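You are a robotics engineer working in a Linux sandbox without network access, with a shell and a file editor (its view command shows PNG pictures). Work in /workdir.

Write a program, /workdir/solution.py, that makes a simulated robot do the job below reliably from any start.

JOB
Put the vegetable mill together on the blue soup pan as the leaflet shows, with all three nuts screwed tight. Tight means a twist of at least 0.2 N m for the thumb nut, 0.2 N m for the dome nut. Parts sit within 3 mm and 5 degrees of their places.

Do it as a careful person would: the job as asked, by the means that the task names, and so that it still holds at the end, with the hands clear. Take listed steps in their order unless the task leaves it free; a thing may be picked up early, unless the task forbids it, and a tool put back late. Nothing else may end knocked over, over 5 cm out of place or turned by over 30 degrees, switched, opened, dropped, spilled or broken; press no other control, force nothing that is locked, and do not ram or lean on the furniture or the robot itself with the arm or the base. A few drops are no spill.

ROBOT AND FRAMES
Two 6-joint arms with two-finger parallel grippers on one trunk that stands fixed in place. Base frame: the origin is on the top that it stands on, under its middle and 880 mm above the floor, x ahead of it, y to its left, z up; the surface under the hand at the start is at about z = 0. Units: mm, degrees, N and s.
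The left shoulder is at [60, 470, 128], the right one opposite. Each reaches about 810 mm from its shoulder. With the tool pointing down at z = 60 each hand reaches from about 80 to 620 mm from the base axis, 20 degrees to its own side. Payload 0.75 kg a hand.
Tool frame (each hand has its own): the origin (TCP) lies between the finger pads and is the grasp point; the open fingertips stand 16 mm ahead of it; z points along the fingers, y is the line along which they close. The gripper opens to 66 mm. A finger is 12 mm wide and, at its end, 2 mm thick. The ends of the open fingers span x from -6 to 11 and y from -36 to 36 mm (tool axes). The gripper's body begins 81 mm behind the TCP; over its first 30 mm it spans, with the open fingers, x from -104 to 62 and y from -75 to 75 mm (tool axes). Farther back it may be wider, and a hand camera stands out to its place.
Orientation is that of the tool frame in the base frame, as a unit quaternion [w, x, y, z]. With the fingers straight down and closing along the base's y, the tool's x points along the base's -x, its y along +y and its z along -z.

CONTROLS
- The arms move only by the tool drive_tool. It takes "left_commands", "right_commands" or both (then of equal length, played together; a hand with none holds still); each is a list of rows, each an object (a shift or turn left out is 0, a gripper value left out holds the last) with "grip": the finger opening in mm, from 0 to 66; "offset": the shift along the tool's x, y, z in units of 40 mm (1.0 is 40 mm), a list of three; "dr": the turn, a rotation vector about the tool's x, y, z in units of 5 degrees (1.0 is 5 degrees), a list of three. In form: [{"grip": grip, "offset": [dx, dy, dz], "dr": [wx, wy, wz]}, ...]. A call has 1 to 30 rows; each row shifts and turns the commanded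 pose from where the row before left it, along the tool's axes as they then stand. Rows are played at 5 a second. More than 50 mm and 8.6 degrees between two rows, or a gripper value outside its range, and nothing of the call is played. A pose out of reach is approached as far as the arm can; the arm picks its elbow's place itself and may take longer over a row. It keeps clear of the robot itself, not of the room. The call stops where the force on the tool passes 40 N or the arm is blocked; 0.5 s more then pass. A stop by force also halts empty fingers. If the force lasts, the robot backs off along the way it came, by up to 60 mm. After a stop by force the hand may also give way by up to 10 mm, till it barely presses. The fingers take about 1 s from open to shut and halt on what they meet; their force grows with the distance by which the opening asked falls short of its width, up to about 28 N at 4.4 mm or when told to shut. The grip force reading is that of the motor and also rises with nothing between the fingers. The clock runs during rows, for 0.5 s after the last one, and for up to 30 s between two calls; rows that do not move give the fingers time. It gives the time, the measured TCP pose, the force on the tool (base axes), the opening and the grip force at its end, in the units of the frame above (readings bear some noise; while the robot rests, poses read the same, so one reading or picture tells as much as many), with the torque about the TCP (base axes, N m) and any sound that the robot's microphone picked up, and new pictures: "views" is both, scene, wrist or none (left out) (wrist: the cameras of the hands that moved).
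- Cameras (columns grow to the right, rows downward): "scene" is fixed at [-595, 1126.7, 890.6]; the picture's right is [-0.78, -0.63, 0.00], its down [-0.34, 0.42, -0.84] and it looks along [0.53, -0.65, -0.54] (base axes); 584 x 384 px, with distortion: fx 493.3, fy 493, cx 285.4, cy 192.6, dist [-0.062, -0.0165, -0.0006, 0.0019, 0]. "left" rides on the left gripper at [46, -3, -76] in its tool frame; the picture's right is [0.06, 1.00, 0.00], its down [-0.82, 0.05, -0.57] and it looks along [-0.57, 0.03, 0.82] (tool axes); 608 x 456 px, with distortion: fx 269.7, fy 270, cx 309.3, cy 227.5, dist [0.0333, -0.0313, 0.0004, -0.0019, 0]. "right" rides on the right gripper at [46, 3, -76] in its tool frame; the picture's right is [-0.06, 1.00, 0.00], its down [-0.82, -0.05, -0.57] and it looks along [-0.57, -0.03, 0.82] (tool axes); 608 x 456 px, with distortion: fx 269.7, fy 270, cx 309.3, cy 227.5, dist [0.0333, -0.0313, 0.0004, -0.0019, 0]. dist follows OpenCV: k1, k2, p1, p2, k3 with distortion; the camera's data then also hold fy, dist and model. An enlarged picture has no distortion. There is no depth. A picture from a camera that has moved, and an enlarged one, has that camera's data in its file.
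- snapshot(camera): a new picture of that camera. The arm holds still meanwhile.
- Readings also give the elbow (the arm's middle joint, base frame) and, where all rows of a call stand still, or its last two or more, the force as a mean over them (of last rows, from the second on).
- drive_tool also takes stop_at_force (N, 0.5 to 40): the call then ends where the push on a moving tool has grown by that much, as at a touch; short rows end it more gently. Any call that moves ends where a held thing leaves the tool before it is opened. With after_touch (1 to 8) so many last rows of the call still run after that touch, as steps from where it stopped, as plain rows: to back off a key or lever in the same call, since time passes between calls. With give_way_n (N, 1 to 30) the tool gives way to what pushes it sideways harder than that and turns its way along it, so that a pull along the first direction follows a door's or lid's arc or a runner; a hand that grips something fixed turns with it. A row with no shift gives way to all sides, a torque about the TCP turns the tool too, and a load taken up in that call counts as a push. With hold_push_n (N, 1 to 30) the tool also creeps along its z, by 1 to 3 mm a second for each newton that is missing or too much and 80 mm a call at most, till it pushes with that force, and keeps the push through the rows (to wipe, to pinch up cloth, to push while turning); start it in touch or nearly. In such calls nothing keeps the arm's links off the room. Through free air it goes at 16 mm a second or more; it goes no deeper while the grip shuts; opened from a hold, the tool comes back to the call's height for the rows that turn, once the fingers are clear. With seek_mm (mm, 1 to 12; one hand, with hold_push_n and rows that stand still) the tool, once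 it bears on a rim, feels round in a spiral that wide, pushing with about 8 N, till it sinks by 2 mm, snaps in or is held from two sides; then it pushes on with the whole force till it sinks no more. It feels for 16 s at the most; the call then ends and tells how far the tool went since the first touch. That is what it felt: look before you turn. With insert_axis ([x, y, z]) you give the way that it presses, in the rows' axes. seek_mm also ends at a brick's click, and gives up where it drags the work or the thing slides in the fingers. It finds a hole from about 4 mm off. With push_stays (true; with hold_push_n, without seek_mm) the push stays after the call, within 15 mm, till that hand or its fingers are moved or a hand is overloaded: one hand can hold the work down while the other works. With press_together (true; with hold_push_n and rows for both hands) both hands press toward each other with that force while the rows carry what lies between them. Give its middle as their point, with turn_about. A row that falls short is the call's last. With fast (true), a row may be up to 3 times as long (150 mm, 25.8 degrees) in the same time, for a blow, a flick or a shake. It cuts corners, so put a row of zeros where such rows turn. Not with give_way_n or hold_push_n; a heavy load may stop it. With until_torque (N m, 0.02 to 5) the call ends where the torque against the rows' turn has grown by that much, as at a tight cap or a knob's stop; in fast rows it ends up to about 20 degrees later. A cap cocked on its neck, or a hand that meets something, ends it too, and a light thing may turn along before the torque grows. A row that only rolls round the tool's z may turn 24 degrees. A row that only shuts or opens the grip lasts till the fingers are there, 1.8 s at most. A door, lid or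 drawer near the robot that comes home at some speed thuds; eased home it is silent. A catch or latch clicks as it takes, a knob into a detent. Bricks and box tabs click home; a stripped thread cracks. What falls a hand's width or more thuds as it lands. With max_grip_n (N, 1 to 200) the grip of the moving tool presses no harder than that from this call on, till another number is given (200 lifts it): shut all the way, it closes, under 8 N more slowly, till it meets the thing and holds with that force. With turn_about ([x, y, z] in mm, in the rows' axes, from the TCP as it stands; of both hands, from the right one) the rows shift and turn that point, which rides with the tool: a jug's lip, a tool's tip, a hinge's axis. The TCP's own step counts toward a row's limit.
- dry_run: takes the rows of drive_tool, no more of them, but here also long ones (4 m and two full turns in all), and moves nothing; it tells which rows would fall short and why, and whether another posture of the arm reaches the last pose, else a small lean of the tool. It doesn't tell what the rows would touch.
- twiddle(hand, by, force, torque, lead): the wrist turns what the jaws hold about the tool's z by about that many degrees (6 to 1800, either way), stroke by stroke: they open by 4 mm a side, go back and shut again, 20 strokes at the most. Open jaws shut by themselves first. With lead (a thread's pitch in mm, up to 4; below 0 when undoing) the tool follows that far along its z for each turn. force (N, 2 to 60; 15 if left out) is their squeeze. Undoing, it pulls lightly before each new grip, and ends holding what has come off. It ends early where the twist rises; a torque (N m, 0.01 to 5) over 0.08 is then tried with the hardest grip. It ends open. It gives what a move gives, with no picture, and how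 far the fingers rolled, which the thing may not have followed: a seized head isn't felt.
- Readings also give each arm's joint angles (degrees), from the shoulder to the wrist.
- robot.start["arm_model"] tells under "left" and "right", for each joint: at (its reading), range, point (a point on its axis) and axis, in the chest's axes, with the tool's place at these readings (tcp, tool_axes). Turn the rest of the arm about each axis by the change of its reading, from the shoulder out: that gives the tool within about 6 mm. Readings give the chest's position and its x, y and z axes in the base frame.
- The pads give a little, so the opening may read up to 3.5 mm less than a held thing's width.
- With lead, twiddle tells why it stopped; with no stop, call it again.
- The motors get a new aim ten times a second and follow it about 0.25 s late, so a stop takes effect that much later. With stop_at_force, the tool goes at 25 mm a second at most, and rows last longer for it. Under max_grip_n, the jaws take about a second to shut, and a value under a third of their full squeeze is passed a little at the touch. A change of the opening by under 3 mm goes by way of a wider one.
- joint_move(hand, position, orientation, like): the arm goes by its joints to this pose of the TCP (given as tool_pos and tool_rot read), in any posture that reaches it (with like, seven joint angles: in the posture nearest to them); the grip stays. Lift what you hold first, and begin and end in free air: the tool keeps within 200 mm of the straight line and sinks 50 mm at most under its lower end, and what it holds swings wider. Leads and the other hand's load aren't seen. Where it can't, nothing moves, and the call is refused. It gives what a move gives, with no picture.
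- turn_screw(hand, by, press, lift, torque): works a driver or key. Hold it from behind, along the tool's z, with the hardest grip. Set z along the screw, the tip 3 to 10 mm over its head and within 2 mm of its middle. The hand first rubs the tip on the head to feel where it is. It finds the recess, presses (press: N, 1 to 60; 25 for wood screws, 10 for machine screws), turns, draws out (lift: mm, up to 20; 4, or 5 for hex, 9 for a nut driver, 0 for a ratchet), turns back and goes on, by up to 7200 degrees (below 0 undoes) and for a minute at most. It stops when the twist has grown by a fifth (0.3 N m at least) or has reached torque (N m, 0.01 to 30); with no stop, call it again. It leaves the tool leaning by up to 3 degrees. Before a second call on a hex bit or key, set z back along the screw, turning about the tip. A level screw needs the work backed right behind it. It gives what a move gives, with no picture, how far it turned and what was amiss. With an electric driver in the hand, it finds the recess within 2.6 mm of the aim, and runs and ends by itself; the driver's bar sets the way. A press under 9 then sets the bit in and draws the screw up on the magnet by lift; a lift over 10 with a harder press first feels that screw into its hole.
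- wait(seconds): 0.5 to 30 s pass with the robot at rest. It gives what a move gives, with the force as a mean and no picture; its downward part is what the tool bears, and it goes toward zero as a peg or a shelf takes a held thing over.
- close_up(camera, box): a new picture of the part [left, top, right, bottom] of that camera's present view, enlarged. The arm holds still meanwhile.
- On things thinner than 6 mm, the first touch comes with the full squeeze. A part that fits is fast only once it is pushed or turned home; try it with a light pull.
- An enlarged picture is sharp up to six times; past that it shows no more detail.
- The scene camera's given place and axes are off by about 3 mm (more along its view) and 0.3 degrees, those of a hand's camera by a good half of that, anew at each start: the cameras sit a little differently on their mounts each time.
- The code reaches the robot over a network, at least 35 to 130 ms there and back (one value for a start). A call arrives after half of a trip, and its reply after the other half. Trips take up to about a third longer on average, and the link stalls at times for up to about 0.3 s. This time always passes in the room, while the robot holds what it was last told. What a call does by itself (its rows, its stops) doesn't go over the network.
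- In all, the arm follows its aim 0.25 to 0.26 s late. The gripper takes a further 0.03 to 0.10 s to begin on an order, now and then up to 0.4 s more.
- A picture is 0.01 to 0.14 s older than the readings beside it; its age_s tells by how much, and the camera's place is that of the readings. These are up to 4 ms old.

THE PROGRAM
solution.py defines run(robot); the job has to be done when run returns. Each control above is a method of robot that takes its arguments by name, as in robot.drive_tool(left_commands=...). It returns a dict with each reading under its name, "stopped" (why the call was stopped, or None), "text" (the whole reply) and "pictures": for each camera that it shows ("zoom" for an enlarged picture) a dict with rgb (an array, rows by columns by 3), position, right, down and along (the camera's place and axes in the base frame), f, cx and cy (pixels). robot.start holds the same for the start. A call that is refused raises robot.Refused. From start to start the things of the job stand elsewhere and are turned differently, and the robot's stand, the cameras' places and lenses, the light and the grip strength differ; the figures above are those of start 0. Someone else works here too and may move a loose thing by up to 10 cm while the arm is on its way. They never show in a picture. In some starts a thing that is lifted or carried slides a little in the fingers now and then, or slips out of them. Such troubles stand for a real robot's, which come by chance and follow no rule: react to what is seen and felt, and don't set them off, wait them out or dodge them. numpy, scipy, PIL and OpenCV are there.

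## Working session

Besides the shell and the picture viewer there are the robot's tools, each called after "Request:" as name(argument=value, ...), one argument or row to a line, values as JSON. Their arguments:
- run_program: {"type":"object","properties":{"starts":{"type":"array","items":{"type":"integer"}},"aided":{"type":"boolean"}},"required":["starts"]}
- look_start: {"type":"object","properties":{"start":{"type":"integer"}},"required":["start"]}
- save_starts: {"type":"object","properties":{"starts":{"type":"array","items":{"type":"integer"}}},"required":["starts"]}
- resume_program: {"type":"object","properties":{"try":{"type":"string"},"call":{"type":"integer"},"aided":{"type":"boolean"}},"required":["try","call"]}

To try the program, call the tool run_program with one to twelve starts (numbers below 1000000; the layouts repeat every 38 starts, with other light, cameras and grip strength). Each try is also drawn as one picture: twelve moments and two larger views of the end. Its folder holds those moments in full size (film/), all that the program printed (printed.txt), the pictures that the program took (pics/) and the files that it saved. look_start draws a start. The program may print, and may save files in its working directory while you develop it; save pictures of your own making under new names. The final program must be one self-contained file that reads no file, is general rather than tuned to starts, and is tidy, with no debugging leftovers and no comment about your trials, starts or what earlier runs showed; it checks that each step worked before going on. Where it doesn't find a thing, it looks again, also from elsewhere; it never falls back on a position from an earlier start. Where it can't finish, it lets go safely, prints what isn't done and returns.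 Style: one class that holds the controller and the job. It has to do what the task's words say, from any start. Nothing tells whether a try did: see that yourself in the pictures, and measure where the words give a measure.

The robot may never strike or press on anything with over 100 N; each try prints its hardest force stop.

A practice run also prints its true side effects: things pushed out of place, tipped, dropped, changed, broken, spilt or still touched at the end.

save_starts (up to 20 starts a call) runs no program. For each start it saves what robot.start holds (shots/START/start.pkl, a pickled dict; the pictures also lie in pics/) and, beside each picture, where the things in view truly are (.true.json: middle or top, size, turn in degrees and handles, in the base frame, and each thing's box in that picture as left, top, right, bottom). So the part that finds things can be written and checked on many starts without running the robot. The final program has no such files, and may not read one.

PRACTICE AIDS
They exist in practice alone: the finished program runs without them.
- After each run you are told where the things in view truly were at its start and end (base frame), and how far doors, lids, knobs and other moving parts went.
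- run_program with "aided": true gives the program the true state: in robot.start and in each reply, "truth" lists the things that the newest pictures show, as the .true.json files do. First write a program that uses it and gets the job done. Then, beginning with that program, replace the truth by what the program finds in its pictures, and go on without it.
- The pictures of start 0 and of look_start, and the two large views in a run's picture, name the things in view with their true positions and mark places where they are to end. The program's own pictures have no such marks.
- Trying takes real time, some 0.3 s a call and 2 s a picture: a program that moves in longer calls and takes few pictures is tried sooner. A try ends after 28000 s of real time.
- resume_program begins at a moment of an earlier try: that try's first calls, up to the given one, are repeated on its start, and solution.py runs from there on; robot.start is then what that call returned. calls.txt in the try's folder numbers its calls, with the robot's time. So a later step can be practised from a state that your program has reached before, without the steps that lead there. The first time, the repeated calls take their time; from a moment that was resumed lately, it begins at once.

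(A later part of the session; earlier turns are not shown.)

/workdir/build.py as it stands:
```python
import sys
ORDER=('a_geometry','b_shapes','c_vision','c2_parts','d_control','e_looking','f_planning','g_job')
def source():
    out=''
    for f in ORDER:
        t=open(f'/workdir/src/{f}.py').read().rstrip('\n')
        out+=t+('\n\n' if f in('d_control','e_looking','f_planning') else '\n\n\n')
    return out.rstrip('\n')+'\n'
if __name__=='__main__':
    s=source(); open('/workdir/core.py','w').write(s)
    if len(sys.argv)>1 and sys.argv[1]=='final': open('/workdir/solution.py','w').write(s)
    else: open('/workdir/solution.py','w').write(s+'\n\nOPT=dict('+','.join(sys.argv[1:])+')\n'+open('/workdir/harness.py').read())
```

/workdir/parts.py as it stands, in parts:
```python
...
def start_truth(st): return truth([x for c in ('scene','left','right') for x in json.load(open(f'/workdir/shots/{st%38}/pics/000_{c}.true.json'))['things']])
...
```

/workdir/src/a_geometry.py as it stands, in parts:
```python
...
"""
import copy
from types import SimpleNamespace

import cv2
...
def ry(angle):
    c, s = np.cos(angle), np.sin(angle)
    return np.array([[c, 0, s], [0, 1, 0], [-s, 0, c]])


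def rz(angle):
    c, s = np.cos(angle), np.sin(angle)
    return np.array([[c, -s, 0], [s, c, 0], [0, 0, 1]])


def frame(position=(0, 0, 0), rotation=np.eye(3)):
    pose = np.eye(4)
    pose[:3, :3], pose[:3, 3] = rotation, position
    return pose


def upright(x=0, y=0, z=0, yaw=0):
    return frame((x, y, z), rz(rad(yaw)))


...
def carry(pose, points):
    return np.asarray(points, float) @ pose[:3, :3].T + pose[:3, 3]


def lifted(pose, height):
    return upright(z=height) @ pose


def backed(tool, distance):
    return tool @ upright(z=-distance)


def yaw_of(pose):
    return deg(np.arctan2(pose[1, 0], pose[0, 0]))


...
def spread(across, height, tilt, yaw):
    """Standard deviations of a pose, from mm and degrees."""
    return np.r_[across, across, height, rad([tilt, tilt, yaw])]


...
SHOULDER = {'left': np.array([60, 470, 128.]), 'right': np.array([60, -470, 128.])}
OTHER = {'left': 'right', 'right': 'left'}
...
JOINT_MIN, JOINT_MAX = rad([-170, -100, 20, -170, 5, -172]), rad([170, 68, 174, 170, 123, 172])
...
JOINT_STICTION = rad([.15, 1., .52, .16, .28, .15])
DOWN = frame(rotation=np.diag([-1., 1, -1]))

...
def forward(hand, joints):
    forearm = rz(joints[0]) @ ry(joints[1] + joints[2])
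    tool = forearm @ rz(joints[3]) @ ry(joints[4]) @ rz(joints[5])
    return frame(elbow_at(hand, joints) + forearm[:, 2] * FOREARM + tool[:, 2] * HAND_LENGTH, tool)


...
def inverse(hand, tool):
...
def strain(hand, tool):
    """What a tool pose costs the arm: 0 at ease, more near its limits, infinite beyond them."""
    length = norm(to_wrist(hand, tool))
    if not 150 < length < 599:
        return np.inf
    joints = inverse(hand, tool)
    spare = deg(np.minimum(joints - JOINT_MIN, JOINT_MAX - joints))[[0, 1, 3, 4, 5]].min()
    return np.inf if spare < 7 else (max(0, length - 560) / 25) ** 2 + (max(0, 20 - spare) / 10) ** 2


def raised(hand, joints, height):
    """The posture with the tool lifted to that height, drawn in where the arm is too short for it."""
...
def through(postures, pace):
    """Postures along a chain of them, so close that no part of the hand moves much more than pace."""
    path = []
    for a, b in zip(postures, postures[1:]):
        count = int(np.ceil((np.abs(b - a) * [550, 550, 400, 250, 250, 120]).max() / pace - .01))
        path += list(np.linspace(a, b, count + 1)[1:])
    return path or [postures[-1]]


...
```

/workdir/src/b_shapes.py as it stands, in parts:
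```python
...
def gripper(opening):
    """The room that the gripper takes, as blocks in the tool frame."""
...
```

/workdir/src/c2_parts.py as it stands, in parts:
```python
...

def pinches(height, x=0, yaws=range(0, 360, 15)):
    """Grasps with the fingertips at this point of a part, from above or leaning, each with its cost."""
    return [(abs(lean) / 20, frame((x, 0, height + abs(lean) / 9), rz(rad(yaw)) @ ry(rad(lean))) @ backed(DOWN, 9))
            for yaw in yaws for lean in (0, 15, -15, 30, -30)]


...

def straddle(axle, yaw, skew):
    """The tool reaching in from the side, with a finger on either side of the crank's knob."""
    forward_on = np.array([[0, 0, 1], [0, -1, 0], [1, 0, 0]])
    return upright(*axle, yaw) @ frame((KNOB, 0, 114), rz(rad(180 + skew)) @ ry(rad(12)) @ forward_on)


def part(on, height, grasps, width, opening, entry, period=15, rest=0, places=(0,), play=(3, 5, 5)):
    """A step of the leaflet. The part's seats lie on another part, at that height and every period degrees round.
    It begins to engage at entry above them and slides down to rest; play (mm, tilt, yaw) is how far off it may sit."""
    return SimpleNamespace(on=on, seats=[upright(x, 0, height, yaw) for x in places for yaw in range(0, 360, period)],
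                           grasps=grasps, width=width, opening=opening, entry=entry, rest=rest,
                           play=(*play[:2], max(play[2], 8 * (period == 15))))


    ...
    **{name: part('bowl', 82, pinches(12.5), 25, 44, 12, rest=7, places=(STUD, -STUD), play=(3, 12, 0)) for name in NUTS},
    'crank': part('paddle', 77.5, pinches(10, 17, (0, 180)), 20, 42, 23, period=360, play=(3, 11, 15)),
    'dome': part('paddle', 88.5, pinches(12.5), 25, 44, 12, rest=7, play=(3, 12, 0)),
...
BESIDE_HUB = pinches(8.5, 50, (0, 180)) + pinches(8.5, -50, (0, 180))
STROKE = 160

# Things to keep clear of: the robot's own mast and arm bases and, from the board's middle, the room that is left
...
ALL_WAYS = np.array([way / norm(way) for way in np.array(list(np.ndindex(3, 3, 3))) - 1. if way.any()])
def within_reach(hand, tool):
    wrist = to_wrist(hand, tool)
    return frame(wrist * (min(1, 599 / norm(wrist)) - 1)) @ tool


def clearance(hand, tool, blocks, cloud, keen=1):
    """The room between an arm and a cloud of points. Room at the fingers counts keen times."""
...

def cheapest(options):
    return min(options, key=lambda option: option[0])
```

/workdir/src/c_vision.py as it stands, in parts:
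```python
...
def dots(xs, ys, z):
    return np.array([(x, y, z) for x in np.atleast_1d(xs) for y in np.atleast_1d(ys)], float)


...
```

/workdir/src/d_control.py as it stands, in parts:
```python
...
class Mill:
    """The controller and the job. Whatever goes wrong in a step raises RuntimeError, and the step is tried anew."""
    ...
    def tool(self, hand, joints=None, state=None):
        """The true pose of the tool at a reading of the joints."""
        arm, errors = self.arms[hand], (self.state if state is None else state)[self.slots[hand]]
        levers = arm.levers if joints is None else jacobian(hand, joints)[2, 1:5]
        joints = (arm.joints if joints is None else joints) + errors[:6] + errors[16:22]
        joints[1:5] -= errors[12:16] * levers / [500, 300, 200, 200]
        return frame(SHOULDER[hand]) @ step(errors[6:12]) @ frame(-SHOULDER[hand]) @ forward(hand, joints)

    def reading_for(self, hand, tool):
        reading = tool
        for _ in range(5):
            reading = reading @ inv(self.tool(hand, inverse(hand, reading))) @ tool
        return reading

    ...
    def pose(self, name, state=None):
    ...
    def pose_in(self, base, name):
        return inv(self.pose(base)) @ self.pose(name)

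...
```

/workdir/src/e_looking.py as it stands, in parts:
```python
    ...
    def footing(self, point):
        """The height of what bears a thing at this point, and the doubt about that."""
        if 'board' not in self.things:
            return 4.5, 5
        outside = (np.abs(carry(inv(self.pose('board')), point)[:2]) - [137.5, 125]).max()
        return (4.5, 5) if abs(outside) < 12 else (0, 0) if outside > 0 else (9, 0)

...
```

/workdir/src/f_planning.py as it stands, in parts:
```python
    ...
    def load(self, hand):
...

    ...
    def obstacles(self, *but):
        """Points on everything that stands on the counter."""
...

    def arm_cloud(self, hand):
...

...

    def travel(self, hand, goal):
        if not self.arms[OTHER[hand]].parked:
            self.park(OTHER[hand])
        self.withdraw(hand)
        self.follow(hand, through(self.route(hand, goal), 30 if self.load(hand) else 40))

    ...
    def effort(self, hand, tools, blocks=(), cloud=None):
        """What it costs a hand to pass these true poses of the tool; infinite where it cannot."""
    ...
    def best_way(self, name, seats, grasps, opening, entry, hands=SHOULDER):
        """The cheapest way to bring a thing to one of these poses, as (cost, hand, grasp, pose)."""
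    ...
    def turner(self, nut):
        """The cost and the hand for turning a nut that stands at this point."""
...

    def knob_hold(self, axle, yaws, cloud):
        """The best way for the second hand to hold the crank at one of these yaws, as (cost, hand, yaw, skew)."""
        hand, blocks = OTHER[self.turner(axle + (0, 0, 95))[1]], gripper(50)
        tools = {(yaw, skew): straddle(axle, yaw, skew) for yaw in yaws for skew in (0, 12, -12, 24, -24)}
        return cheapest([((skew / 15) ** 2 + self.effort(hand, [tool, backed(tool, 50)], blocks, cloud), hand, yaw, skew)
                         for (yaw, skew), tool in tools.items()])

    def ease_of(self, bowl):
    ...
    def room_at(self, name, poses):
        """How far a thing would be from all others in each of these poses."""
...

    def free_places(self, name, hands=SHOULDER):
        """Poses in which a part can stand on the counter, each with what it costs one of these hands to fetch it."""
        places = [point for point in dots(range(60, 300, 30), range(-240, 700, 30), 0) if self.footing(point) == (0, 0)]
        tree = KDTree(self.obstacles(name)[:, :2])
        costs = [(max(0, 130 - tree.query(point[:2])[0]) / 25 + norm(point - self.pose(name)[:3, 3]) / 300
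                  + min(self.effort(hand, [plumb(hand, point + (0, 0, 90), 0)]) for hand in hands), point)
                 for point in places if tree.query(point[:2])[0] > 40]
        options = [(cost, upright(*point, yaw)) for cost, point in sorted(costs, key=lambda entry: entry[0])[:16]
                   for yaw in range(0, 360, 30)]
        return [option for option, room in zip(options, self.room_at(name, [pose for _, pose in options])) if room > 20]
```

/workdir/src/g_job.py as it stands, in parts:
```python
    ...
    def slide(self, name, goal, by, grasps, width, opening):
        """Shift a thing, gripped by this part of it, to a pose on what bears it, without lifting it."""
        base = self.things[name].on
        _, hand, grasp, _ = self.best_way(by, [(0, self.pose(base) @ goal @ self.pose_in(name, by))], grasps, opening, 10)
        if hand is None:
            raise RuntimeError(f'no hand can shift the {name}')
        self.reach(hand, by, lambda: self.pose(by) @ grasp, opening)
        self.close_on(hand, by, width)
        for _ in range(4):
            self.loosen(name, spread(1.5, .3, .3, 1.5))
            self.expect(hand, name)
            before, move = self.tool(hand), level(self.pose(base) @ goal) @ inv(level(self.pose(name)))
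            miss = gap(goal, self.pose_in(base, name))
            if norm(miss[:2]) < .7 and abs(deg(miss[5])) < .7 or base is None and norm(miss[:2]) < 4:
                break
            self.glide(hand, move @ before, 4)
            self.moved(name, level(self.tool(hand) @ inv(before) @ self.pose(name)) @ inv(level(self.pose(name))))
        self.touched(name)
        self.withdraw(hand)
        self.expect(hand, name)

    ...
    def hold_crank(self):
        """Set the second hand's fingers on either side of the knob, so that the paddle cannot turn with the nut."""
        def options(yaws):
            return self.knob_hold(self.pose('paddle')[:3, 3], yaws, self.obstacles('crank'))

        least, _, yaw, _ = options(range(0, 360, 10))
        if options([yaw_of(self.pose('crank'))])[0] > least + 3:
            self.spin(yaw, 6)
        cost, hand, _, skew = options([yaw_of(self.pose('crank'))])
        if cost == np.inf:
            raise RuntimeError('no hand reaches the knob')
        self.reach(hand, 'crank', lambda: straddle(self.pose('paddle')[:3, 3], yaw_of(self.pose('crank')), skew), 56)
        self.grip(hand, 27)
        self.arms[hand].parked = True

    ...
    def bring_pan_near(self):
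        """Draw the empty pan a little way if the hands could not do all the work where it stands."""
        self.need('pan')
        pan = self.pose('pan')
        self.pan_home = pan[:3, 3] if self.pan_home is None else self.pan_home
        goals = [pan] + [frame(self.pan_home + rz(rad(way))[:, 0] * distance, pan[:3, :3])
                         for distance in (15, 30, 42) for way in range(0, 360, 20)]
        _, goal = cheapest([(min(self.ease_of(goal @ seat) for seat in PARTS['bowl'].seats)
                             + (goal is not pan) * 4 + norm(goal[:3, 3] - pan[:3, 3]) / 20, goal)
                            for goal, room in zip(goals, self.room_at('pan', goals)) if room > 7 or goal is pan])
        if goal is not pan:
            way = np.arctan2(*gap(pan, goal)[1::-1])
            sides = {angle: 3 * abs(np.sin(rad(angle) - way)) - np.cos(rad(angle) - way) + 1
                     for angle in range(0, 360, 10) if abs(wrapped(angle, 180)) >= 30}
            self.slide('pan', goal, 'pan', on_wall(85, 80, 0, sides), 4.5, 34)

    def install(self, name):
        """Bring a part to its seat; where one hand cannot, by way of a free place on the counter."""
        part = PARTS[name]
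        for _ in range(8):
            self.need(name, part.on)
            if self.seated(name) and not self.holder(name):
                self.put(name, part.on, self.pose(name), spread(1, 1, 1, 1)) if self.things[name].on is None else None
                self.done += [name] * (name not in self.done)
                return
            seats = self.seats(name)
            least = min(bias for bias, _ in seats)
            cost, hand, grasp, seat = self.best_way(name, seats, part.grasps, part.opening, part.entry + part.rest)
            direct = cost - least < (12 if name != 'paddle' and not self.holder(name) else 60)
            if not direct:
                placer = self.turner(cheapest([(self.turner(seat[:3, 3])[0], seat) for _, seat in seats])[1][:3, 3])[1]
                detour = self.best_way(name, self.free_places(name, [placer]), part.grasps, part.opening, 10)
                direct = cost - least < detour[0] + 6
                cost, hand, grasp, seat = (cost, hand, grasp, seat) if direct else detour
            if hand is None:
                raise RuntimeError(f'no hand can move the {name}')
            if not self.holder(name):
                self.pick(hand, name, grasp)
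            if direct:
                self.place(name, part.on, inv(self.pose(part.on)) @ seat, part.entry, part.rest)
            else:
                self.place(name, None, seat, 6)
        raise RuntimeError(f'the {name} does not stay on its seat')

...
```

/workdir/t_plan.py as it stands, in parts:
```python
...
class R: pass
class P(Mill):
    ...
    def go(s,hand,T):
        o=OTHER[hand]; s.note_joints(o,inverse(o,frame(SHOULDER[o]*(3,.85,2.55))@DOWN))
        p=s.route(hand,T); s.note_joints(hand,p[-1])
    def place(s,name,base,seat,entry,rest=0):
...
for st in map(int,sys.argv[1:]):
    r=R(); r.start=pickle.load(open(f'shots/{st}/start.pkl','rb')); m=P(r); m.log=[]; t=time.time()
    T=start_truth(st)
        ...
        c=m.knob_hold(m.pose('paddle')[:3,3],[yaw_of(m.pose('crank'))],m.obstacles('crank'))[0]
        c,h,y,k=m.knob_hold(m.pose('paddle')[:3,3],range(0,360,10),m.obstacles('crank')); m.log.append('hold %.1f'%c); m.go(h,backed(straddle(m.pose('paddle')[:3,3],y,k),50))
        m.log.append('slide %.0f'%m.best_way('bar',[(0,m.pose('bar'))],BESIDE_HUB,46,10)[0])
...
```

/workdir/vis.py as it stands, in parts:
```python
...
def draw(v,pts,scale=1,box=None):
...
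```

```bash
cd /workdir; (python3 t_plan.py $(seq 1 18) > /tmp/a.txt 2>&1 &  python3 t_plan.py $(seq 19 37) > /tmp/b.txt 2>&1; wait); cat /tmp/a.txt /tmp/b.txt | sed 's/STAGE([^)]*)/S/g' | cut -c1-200; sed -n '/^NAMES/,$p' parts.py
```

```text
1 19s bo:l30/0 ease 0.1 di:l0/0 pa:l30/3 sp:r15/1 S sp:l0/0 ba:r15/1 S ba:l0/0 nu1:l15/1 nu2:r30/2 cr:r30/3 S cr:l0/0 do:r15/1 S do:l0/0 hold 0.1 slide 0
2 10s bo:l30/0 ease 0.1 di:l0/0 pa:l0/1 FAIL the left hand has no free way
3 10s bo:l30/0 ease 0.1 di:l0/0 pa:l15/1 FAIL the right hand has no free way
4 8s bo:l30/0 ease 0.6 di:l0/0 pa:l0/0 FAIL the right hand has no free way
5 16s bo:l30/0 ease 0.1 di:l0/0 pa:l0/1 sp:r30/2 S sp:l0/0 ba:l30/3 nu1:l30/2 nu2:l30/8 cr:l30/3 do:l0/0 hold 0.1 slide 0
6 12s DRAG(-7,-41)/1 bo:l30/0 ease 2.6 di:l15/3 pa:l0/1 sp:l15/1 ba:l0/0 nu1:l15/1 nu2:l0/0 cr:l15/1 do:l0/0 hold 2.6 slide 0
7 10s bo:l30/0 ease 0.4 di:l0/0 pa:l15/4 FAIL the left hand has no free way
8 13s bo:l30/0 ease 0.6 di:l0/0 pa:l0/0 sp:r30/2 S sp:l0/0 ba:l15/1 nu1:l30/4 nu2:l30/2 cr:l0/0 do:l30/2 hold 0.2 slide 0
9 19s bo:l30/0 ease 0.8 di:l15/3 pa:l30/3 sp:r30/2 S sp:l0/0 ba:r0/0 S ba:l0/0 nu1:r30/2 S nu1:l0/0 nu2:l15/1 cr:r30/8 S cr:l0/0 do:r0/0 S do:l0/0 hold 0.0 slide 0
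10 9s bo:l30/0 ease 1.6 di:l0/0 pa:l0/0 sp:l30/2 ba:l0/0 nu1:l15/1 nu2:l15/1 FAIL no hand can move the crank
11 10s bo:l30/0 ease 0.1 di:l0/0 pa:l15/1 FAIL the right hand has no free way
12 16s DRAG(-15,25)/0 bo:l30/0 ease 0.9 di:l15/3 pa:l30/4 sp:r30/2 S sp:l0/0 ba:r0/0 S ba:l0/0 nu1:l15/1 nu2:l15/1 cr:r30/3 S cr:l0/1 do:r15/1 S do:l0/0 hold 0.0 slide 0
13 no board
14 15s bo:l30/0 ease 0.1 di:l0/0 pa:l15/1 sp:r30/2 S sp:l0/0 ba:l30/5 nu1:r15/2 S nu1:l0/0 nu2:l0/0 cr:l15/3 do:l30/2 hold 0.1 slide 0
15 7s bo:l30/0 ease 0.6 di:l0/0 pa:l0/0 FAIL the right hand has no free way
16 11s bo:l30/0 ease 0.1 di:l0/2 pa:l30/3 FAIL no hand can move the spring
17 12s DRAG(-22,19)/0 bo:l30/0 ease 0.6 di:r15/3 pa:r30/2 sp:r30/2 ba:r30/2 nu1:r15/1 nu2:r15/1 S nu2:l0/0 cr:r30/2 do:r30/2 hold 0.0 slide 0
18 15s bo:l30/0 ease 0.1 di:l0/0 pa:l15/1 sp:r15/1 S sp:l0/0 ba:l30/5 nu1:r15/2 S nu1:l0/0 nu2:l0/0 cr:r30/3 S cr:l0/0 do:l0/0 hold 0.1 slide 0
19 10s bo:l30/0 ease inf di:l0/0 pa:l0/0 ba:l0/0 nu1:l15/1 nu2:l15/1 cr:l15/1 do:l15/1 hold inf slide 0
20 8s DRAG(-5,-29)/0 bo:l30/0 ease 1.0 di:l0/0 pa:l0/0 sp:l30/2 ba:l0/0 nu1:l0/0 cr:l30/3 do:l0/0 hold 1.0 slide 0
21 11s DRAG(-7,-41)/0 bo:l30/0 ease 4.7 di:l0/0 pa:l0/0 sp:l15/1 ba:l0/0 nu1:l15/1 nu2:l0/0 cr:l30/3 do:l15/1 hold inf slide 0
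22 10s bo:l30/0 ease 0.1 di:l0/0 pa:l15/1 FAIL the right hand has no free way
23 10s bo:l30/0 ease 0.4 di:l0/0 pa:l15/4 FAIL the left hand has no free way
24 16s bo:l30/0 ease 0.1 di:l0/0 pa:l15/1 sp:r30/2 S sp:l0/0 ba:l30/5 nu1:l30/3 nu2:l30/4 cr:l0/0 do:l15/1 hold 0.1 slide 0
25 11s bo:l30/0 ease 0.8 di:l0/0 pa:l0/0 sp:l30/2 ba:l0/0 nu1:l15/1 nu2:l15/1 cr:l30/3 do:l0/0 hold 0.8 slide 0
26 20s bo:l30/0 ease 0.1 di:l0/0 pa:l15/1 sp:r30/2 S sp:l0/0 ba:r30/2 S ba:l0/0 nu1:r30/2 nu2:l15/1 cr:r15/2 S cr:l0/0 do:l30/2 hold 0.0 slide 0
27 19s bo:l30/0 ease 0.1 di:l0/0 pa:l30/2 sp:r15/1 S sp:l0/0 ba:r0/0 S ba:l0/0 nu1:r30/3 nu2:r15/1 S nu2:l0/0 cr:r30/3 S cr:l0/0 do:l15/1 hold 0.1 slide 0
28 6s DRAG(-21,36)/0 bo:l30/0 ease 0.6 di:l0/0 pa:l30/4 FAIL the right hand has no free way
29 24s bo:l30/0 ease 0.1 di:l0/0 pa:l15/1 sp:r15/2 S sp:l0/0 ba:r15/2 S ba:l15/1 nu1:r30/2 S nu1:l0/0 nu2:r30/2 S nu2:l0/0 cr:r30/4 S cr:l0/1 do:l30/6 hold 0.1 slide 0
30 21s bo:l30/0 ease 0.1 di:l0/0 pa:l15/1 sp:r30/2 S sp:l0/0 ba:r15/1 S ba:l0/0 nu1:r30/2 nu2:r30/2 S nu2:l0/0 cr:r30/3 S cr:l0/0 do:r30/2 S do:l0/0 hold 0.0 slide 0
31 15s bo:l30/2 ease 0.1 di:l0/0 pa:l15/1 sp:r30/4 S sp:l0/0 ba:l30/5 nu1:l30/2 nu2:l30/5 cr:l0/0 do:l15/1 hold 0.1 slide 0
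32 14s DRAG(-15,25)/0 bo:l30/0 ease 0.9 di:l15/3 pa:l30/4 sp:r30/2 S sp:l0/0 ba:r30/2 S ba:l0/0 nu1:l0/0 nu2:r30/2 cr:l0/3 do:l0/0 hold 0.0 slide 0
33 4s DRAG(-21,-36)/0 bo:l30/0 ease 0.8 di:l15/3 FAIL the left hand has no free way
34 8s bo:l30/0 ease 0.4 di:l0/0 pa:l15/4 FAIL the left hand has no free way
35 9s bo:l30/0 ease 0.1 di:l0/0 pa:l15/1 FAIL the right hand has no free way
36 11s bo:l30/0 ease 0.2 di:l0/0 pa:l15/1 sp:r30/2 S sp:l0/0 ba:l30/5 nu1:l30/4 cr:r30/3 S cr:l0/0 do:l0/0 hold 0.1 slide 0
37 11s DRAG(-15,25)/0 bo:l30/0 ease 0.9 di:l15/3 pa:l30/4 sp:r15/1 S sp:l0/0 ba:r0/0 S ba:l0/0 nu1:r30/2 nu2:r15/1 S nu2:l0/0 cr:r30/3 S cr:l0/1 hold 0.0 slide 0
NAMES={'vegetable mill leaflet':'leaflet','enamel soup pan':'pan','sieve disc':'disc','cross bar':'bar','mill parts board':'board','mill bowl':'bowl','mill paddle':'paddle','thumb nut':'nut','dome nut':'dome','mill spring':'spring','mill crank':'crank'}
def truth_pose(x):
    R=rz(np.radians(x['yaw'])); p=np.array([*x['centre'][:2],x['foot_top_z'][0]]); n=NAMES[x['name']]
    if n=='bowl': p=p+R@[0,44.3,0]
    if n=='crank': p=p+R@[-33.3,0,0]
    if n=='leaflet': p=p+R@[0,-96,0]
    if n=='board': R=R@rz(np.pi/2)
    return frame(p,R)
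def truth(things):
    T={}
    for x in things:
        if x['name'] in NAMES:
            n=NAMES[x['name']]; O=truth_pose(x)
            if n=='nut':
                n='nut1' if 'nut1' not in T or np.linalg.norm(T['nut1'][:3,3]-O[:3,3])<1 else 'nut2'
            T[n]=O
    return T
def start_truth(st): return truth([x for c in ('scene','left','right') for x in json.load(open(f'/workdir/shots/{st%38}/pics/000_{c}.true.json'))['things']])
def model(name,p,eye): return MODEL[name.rstrip('12')](p,eye)
```

```bash
cd /workdir; cat > t_dbg.py <<'E'
import sys; A=sys.argv[1:]; sys.argv=sys.argv[:1]
exec(open('t_plan.py').read())
np.set_printoptions(precision=0,suppress=True,linewidth=200)
def mk(st):
    r=R(); r.start=pickle.load(open(f'shots/{st}/start.pkl','rb')); m=P(r); m.log=[]
    for n,O in start_truth(st).items(): m.put(n.replace('nut','nut '),None,O,spread(1,1,1,1))
    return m
if __name__=='__main__':
  for st,n in ((2,'spring'),(3,'spring'),(16,'spring'),(10,'crank'),(33,'paddle')):
    m=mk(st); p=PARTS[n]; print(st,n,m.pose(n)[:3,3],round(yaw_of(m.pose(n))),'leaf',m.pose('leaflet')[:3,3],round(yaw_of(m.pose('leaflet'))),'board',m.pose('board')[:2,3])
    for h in SHOULDER:
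        o=[]
        for b,g in p.grasps:
            T=m.pose(n)@g; ts=[T,lifted(T,18),backed(T,22)]
            if m.effort(h,ts)<np.inf: o.append((min(clearance(h,t,gripper(p.opening),m.obstacles(n),3) for t in ts),m.effort(h,ts),T))
        o.sort(key=lambda x:-x[0]); print('  ',h,len(o),[(round(a),round(b,1),T[:3,2].round(1).tolist(),[round(clearance(h,within_reach(h,backed(T,d)),gripper(p.opening),m.obstacles(n))) for d in (0,50,100)]) for a,b,T in o[:2]])
  for st in (19,21,6,20):
    m=mk(st); print(st,m.pose('pan')[:3,3],round(yaw_of(m.pose('pan'))),[round(norm((m.pose('pan')[:3,3]-SHOULDER[h])[:2])) for h in SHOULDER],m.pose('board')[:2,3])
E
python3 t_dbg.py
```

```text
Traceback (most recent call last):
  File "/workdir/t_dbg.py", line 10, in <module>
    m=mk(st); p=PARTS[n]; print(st,n,m.pose(n)[:3,3],round(yaw_of(m.pose(n))),'leaf',m.pose('leaflet')[:3,3],round(yaw_of(m.pose('leaflet'))),'board',m.pose('board')[:2,3])
                                                                                     ~~~~~~^^^^^^^^^^^
  File "<string>", line 802, in pose
KeyError: 'leaflet'
```

```bash
cd /workdir; sed -i "s/'leaf',m.pose('leaflet')\[:3,3\],round(yaw_of(m.pose('leaflet'))),/'leaf' in str(list(m.things)) and (m.pose('leaflet')[:3,3],round(yaw_of(m.pose('leaflet')))),/" t_dbg.py; python3 t_dbg.py
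```

```text
2 spring [ 425. -138.    9.] 90 False board [310. -38.]
   left 0 []
   right 104 [(51, np.float64(0.1), [0.5, 0.1, -0.9], [17, 39, 71]), (44, np.float64(0.3), [0.5, 0.1, -0.9], [20, 40, 73])]
3 spring [ 475. -138.    9.] 90 (array([ 253., -388.,    0.]), -92) board [360. -38.]
   left 0 []
   right 91 [(24, np.float64(0.1), [0.4, -0.4, -0.9], [19, 24, 28]), (24, np.float64(0.2), [0.4, -0.4, -0.9], [19, 24, 28])]
16 spring [ 475. -138.    9.] 90 (array([ 226., -408.,    0.]), -87) board [360. -38.]
   left 0 []
   right 91 [(14, np.float64(0.2), [0.4, -0.4, -0.9], [14, 36, 43]), (14, np.float64(0.1), [0.4, -0.4, -0.9], [14, 38, 43])]
10 crank [75. 41.  0.] -80 (array([ 207., -310.,    0.]), -89) board [310.  62.]
   left 6 [(-12, np.float64(0.8), [0.1, -0.5, -0.9], [-4, 12, 35]), (-15, np.float64(1.2), [0.1, -0.5, -0.9], [-5, 12, 35])]
   right 6 [(-20, np.float64(0.0), [0.0, -0.3, -1.0], [-7, 9, 25]), (-27, np.float64(0.5), [-0.1, 0.5, -0.9], [-9, 8, 28])]
33 paddle [432. 120.  12.] 90 (array([ 273., -305.,    0.]), -92) board [360.  62.]
   left 100 [(67, np.float64(0.2), [0.2, 0.1, -1.0], [62, 73, 86]), (65, np.float64(0.2), [0.2, 0.1, -1.0], [62, 80, 93])]
   right 0 []
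19 [333. 379.   0.] -87 [288, 892] [310. 112.]
21 [294. 386.   0.] -3 [249, 887] [310. 112.]
6 [310. 370.   0.] -90 [269, 876] [310. 112.]
20 [297. 345.   0.] 4 [268, 849] [360.  62.]
```

```bash
cd /workdir; cat > t_dbg2.py <<'E'
exec(open('t_dbg.py').read().split("if __name__")[0])
def route(s,hand,goal):
    try: return Mill.route(s,hand,goal)
    except RuntimeError:
        a=s.arms[hand].joints; b=inverse(hand,within_reach(hand,s.reading_for(hand,goal))); print(hand,s.load(hand),'from',deg(a),forward(hand,a)[:3,3],'to',deg(b),goal[:3,3],goal[:3,2].round(1).tolist())
        cl=s.obstacles(); B=gripper(s.arms[hand].opening)
        for z in (150,250,330):
            P_=[a,raised(hand,a,z),raised(hand,b,z),b]; print(z,[[round(min(clearance(hand,s.tool(hand,q),B,cl) for q in through([u,w],20))) ] for u,w in zip(P_,P_[1:])],[forward(hand,q)[:3,3] for q in P_[1:3]], 'other',round(min(clearance(hand,s.tool(hand,q),B,s.arm_cloud(OTHER[hand])) for q in through(P_,20))))
        raise
P.route=route
for st in (2,7,3,33):
    m=mk(st)
    try:
        m.bring_pan_near()
        for n in ('bowl','disc','paddle','spring'): m.install(n)
    except RuntimeError: print(st,m.log)
E
python3 t_dbg2.py
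```

```text
left paddle from [-54.  45.  39.   0.  96.  51.] [382.  20. 127.] to [-43.   2.  95.   0.  84. -71.] [330. 222. 193.] [-0.0, -0.0, -1.0]
150 [[43], [22], [63]] [array([377.,  27., 150.]), array([330., 222., 194.])] other 99
250 [[43], [69], [63]] [array([346.,  70., 250.]), array([330., 222., 250.])] other 99
330 [[43], [99], [63]] [array([310., 121., 330.]), array([330., 222., 330.])] other 99
2 ['bo:l30/0', 'di:l0/0', 'pa:l0/1']
left paddle from [-51.  51.  29.  -6.  86.  23.] [428. -23. 126.] to [ -52.   16.   76.   14.   93. -112.] [359. 168. 194.] [0.1, 0.2, -1.0]
150 [[26], [13], [65]] [array([422., -17., 150.]), array([359., 168., 195.])] other 99
250 [[27], [58], [65]] [array([391.,  22., 250.]), array([359., 168., 250.])] other 99
330 [[28], [99], [65]] [array([355.,  68., 330.]), array([353., 176., 330.])] other 99
7 ['bo:l30/0', 'di:l0/0', 'pa:l15/4']
right None from [ 30. -37. 103.   0. 114.  30.] [ 180. -400.  326.] to [ 53.  40.  61. -30.  85. 102.] [ 454. -117.   91.] [0.4, -0.4, -0.9]
150 [[99], [-11], [18]] [array([ 180., -400.,  326.]), array([ 455., -117.,  150.])] other 99
250 [[99], [0], [10]] [array([ 180., -400.,  326.]), array([ 438., -139.,  250.])] other 99
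330 [[99], [43], [1]] [array([ 180., -400.,  330.]), array([ 404., -184.,  330.])] other 99
3 ['bo:l30/0', 'di:l0/0', 'pa:l15/1']
left disc from [-59.  26.  83.   4.  85.  15.] [289. 118.  76.] to [-33.   8.  99.  -0.  88.  -1.] [342. 284. 136.] [-0.2, 0.1, -1.0]
150 [[20], [-4], [38]] [array([289., 118., 150.]), array([342., 284., 150.])] other 99
250 [[21], [60], [38]] [array([289., 118., 250.]), array([342., 284., 250.])] other 99
330 [[22], [99], [38]] [array([286., 126., 325.]), array([352., 278., 327.])] other 99
33 ['DRAG(-21,-36)/0', 'bo:l30/0', 'di:l15/3']
```

```bash
cd /workdir; cat > t_dbg2.py <<'E'
exec(open('t_dbg.py').read().split("if __name__")[0])
def route(s,hand,goal):
    try: return Mill.route(s,hand,goal)
    except RuntimeError:
        a=s.arms[hand].joints; b=inverse(hand,within_reach(hand,s.reading_for(hand,goal))); load=s.load(hand)
        L=carry(s.pose_in(hand,load),SHAPES[load].cloud); ways=ALL_WAYS@s.pose_in(hand,load)[:3,:3].T; B=[np.c_[ways,(L@ways.T).max(0)]]
        print(B[0][:,3].round())
        P_=[a,raised(hand,a,250),raised(hand,b,250),b]; print([round(clearance(hand,s.tool(hand,q),B,s.obstacles())) for q in through(P_,20)])
        raise
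P.route=route
for st in (2,):
    m=mk(st)
    try:
        m.bring_pan_near()
        for n in ('bowl','disc','paddle','spring'): m.install(n)
    except RuntimeError: print(st,m.log)
E
python3 t_dbg2.py
```

```text
[82. 56. 19. 82. 56. 23. 78. 56. 19. 86. 56. 22. 70. 30. 77. 56. 22. 69. 38. 19. 72. 56. 23. 74. 56. 19.]
[40, 31, 14, 2, 7, 10, 16, 15, 17, 18, 20, 21, 21, 22, 22, 22, 22, 27, 31, 38, 45, 53, 51, 43, 35, 28, 22]
2 ['bo:l30/0', 'di:l0/0', 'pa:l0/1']
```

```bash
cd /workdir; python3 - <<'E'
s=open('src/f_planning.py').read()
a=s.index('    def route('); b=s.index('    def travel(')
s=s[:a]+'''    def gauge(self, hand):
        """A function that gives the free room round an arm and its load at a posture, and where the tool is then."""
        load, blocks = self.load(hand), gripper(self.arms[hand].opening)
        cloud = np.vstack([self.obstacles(), self.arm_cloud(OTHER[hand])])
        lowest = np.r_[dots(0, (-35, 35), 16), dots((-104, 64), (-30, 30), -81), dots((-60, 60), (-60, 60), -220)]
        if load:
            points, ways = carry(self.pose_in(hand, load), SHAPES[load].cloud), ALL_WAYS @ self.pose_in(hand, load)[:3, :3].T
            blocks, lowest = blocks + [np.c_[ways, (points @ ways.T).max(0)]], np.r_[lowest, points]

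        def room(joints):
            tool = self.tool(hand, joints)
            return min(clearance(hand, tool, blocks, cloud), carry(tool, lowest)[:, 2].min() - 20), tool[:3, 3]
        return room

    def route(self, hand, goal):
        """Postures that lead to a true pose of the tool: over what is in the way, by as little as is safe, or round it."""
        start, finish = self.arms[hand].joints, inverse(hand, within_reach(hand, self.reading_for(hand, goal)))
        room = self.gauge(hand)
        ends = [room(start), room(finish)]

        def free(joints):
            spare, place = room(joints)
            return spare >= min(margin, *(least - 4 + .15 * norm(place - end) for least, end in ends))

        def nearby():
            joints = np.clip((start, finish)[self.rng.integers(2)] + self.rng.normal(size=6) * .3, JOINT_MIN, JOINT_MAX)
            return np.clip(raised(hand, joints, self.rng.uniform(100, 400)), JOINT_MIN + .1, JOINT_MAX - .1)

        for margin in (25 + 3 * self.setbacks, 15):
            for height in (0, *np.arange(min(end[2] for _, end in ends) + 25, 430, 25)):
                postures = [start, raised(hand, start, height), raised(hand, finish, height), finish]
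                if all(map(free, through(postures, 20)[::-1])):
                    return postures
            if postures := way_round(start, finish, free, nearby):
                return postures
        raise RuntimeError(f'the {hand} hand has no free way')

'''+s[b:]
a=s.index('    def free_places(')
s=s[:a]+'''    def free_places(self, name, hands):
        """Poses in which a part can stand on the counter, each with a cost: it should be near these hands and alone."""
        places = np.array([point for point in dots(range(60, 400, 30), range(-240, 700, 30), 0)
                           if self.footing(point) == (0, 0)])
        rooms = KDTree(self.obstacles(name)[:, :2]).query(places[:, :2])[0]
        costs = (np.maximum(0, 120 - rooms) / 25 + norm(places - self.pose(name)[:3, 3], axis=1) / 300
                 + sum(np.maximum(0, norm(places - SHOULDER[hand], axis=1) - 560) / 25 for hand in hands))
        options = [(costs[i], upright(*places[i], yaw)) for i in [i for i in np.argsort(costs) if rooms[i] > 35][:24]
                   for yaw in range(0, 360, 30)]
        return [option for option, room in zip(options, self.room_at(name, [pose for _, pose in options])) if room > 18]
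'''
s=s.replace('''        """The best way for the second hand to hold the crank at one of these yaws, as (cost, hand, yaw, skew)."""
        hand, blocks = OTHER[self.turner(axle + (0, 0, 95))[1]], gripper(50)
        tools = {(yaw, skew): straddle(axle, yaw, skew) for yaw in yaws for skew in (0, 12, -12, 24, -24)}
        return cheapest([((skew / 15) ** 2 + self.effort(hand, [tool, backed(tool, 50)], blocks, cloud), hand, yaw, skew)
                         for (yaw, skew), tool in tools.items()])
''','''        """The best way for the second hand to hold the crank at one of these yaws, as (cost, hand, yaw, grasp)."""
        hand, blocks, best = OTHER[self.turner(axle + (0, 0, 95))[1]], gripper(50), (np.inf, None, 0, None)
        for (bias, grasp), yaw in product(STRADDLES, yaws):
            if bias < best[0]:
                tool = upright(*axle, yaw) @ grasp
                best = cheapest([best, (bias + self.effort(hand, [tool, backed(tool, 50)], blocks, cloud), hand, yaw, grasp)])
        return best
''')
open('src/f_planning.py','w').write(s)

s=open('src/c2_parts.py').read()
a=s.index('def straddle('); b=s.index('def part(')
s=s[:a]+s[b:]
s=s.replace('''STROKE = 160
''','''# The tool reaching in from the side, with a finger on either side of the crank's knob; from the paddle's foot.
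STRADDLES = [((skew / 15) ** 2 + (12 - dip) / 8,
              frame((KNOB, 0, 114), rz(rad(180 + skew)) @ ry(rad(dip - 90))) @ backed(DOWN, 5) @ upright(yaw=180))
             for skew in (0, 12, -12, 24, -24) for dip in (12, 4)]
STROKE = 160
''')
s=s.replace("pinches(10, 17, (0, 180)), 20,","pinches(10, 17, (0, 180)) + pinches(33, KNOB, cost=8), 20.5,")
s=s.replace("yaws=range(0, 360, 15)):","yaws=range(0, 360, 15), cost=0):").replace("return [(abs(lean) / 20, frame(","return [(cost + abs(lean) / 20, frame(")
s=s.replace("min(1, 599 / norm(wrist))","min(1, 603 / norm(wrist))")
s=s.replace('''def cheapest(''','''def way_round(start, finish, free, draw):
    """A chain of postures from start to finish, found by growing trees of free ways from both toward drawn ones."""
    def grow(tree, target):
        way = min(tree, key=lambda way: norm((way[-1] - target) * LEVERS))
        tree.append(way + list(takewhile(free, through([way[-1], target], 20)))[-1:])
        return tree[-1]

    trees = [[start]], [[finish]]
    for turn in range(400):
        one = grow(trees[turn % 2], draw())
        other = grow(trees[1 - turn % 2], one[-1])
        if np.allclose(one[-1], other[-1]):
            rest, chain = through((one + other[::-1])[::1 - 2 * (turn % 2)], 40), [start]
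            while rest:
                far = next((i for i in range(len(rest) - 1, 0, -1) if all(map(free, through([chain[-1], rest[i]], 20)))), 0)
                chain, rest = chain + [rest[far]], rest[far + 1:]
            return chain
    return None


def cheapest(''')
open('src/c2_parts.py','w').write(s)

s=open('src/a_geometry.py').read()
s=s.replace("import copy\n","import copy\nfrom itertools import product, takewhile\n")
s=s.replace("DOWN = frame(","LEVERS = np.array([550, 550, 400, 250, 250, 120])\nDOWN = frame(").replace("np.abs(b - a) * [550, 550, 400, 250, 250, 120]","np.abs(b - a) * LEVERS")
s=s.replace("if not 150 < length < 599:","if not 150 < length < 602.5:").replace("(max(0, length - 560) / 25) ** 2","(max(0, length - 560) / 22) ** 2")
open('src/a_geometry.py','w').write(s)

s=open('src/g_job.py').read()
s=s.replace("cost, hand, _, skew = options(","cost, hand, _, grasp = options(")
s=s.replace("lambda: straddle(self.pose('paddle')[:3, 3], yaw_of(self.pose('crank')), skew), 56)","lambda: upright(*self.pose('paddle')[:3, 3], yaw_of(self.pose('crank'))) @ grasp, 56)")
s=s.replace("for distance in (15, 30, 42)","for distance in (15, 30, 43)").replace("norm(miss[:2]) < 4:\n                break","norm(miss[:2]) < 3:\n                break")
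s=s.replace('''                placer = self.turner(cheapest([(self.turner(seat[:3, 3])[0], seat) for _, seat in seats])[1][:3, 3])[1]
                detour = self.best_way(name, self.free_places(name, [placer]), part.grasps, part.opening, 10)
''','''                detour = self.best_way(name, self.free_places(name, SHOULDER), part.grasps, part.opening, 10)
''')
open('src/g_job.py','w').write(s)
s=open('t_plan.py').read()
s=s.replace("straddle(m.pose('paddle')[:3,3],y,k)","upright(*m.pose('paddle')[:3,3],y)@k")
s=s.replace("p=s.route(hand,T); s.note","p=s.route(hand,T); s.log+=['~%d'%len(p)]*(len(p)!=4); s.note")
open('t_plan.py','w').write(s)
E
python3 - <<'E'
import build; exec(build.source())
G=STRADDLES[0][1]; print(G.round(2)); print((frame((KNOB,0,114),rz(np.pi)@ry(rad(12))@np.array([[0,0,1],[0,-1,0],[1,0,0.]]))).round(2))
E
```

```text
[[ -0.21   0.    -0.98  71.39]
 [ -0.     1.     0.    -0.  ]
 [  0.98   0.    -0.21 115.04]
 [  0.     0.     0.     1.  ]]
[[ -0.21   0.    -0.98  66.5 ]
 [  0.     1.     0.     0.  ]
 [  0.98   0.    -0.21 114.  ]
 [  0.     0.     0.     1.  ]]
```

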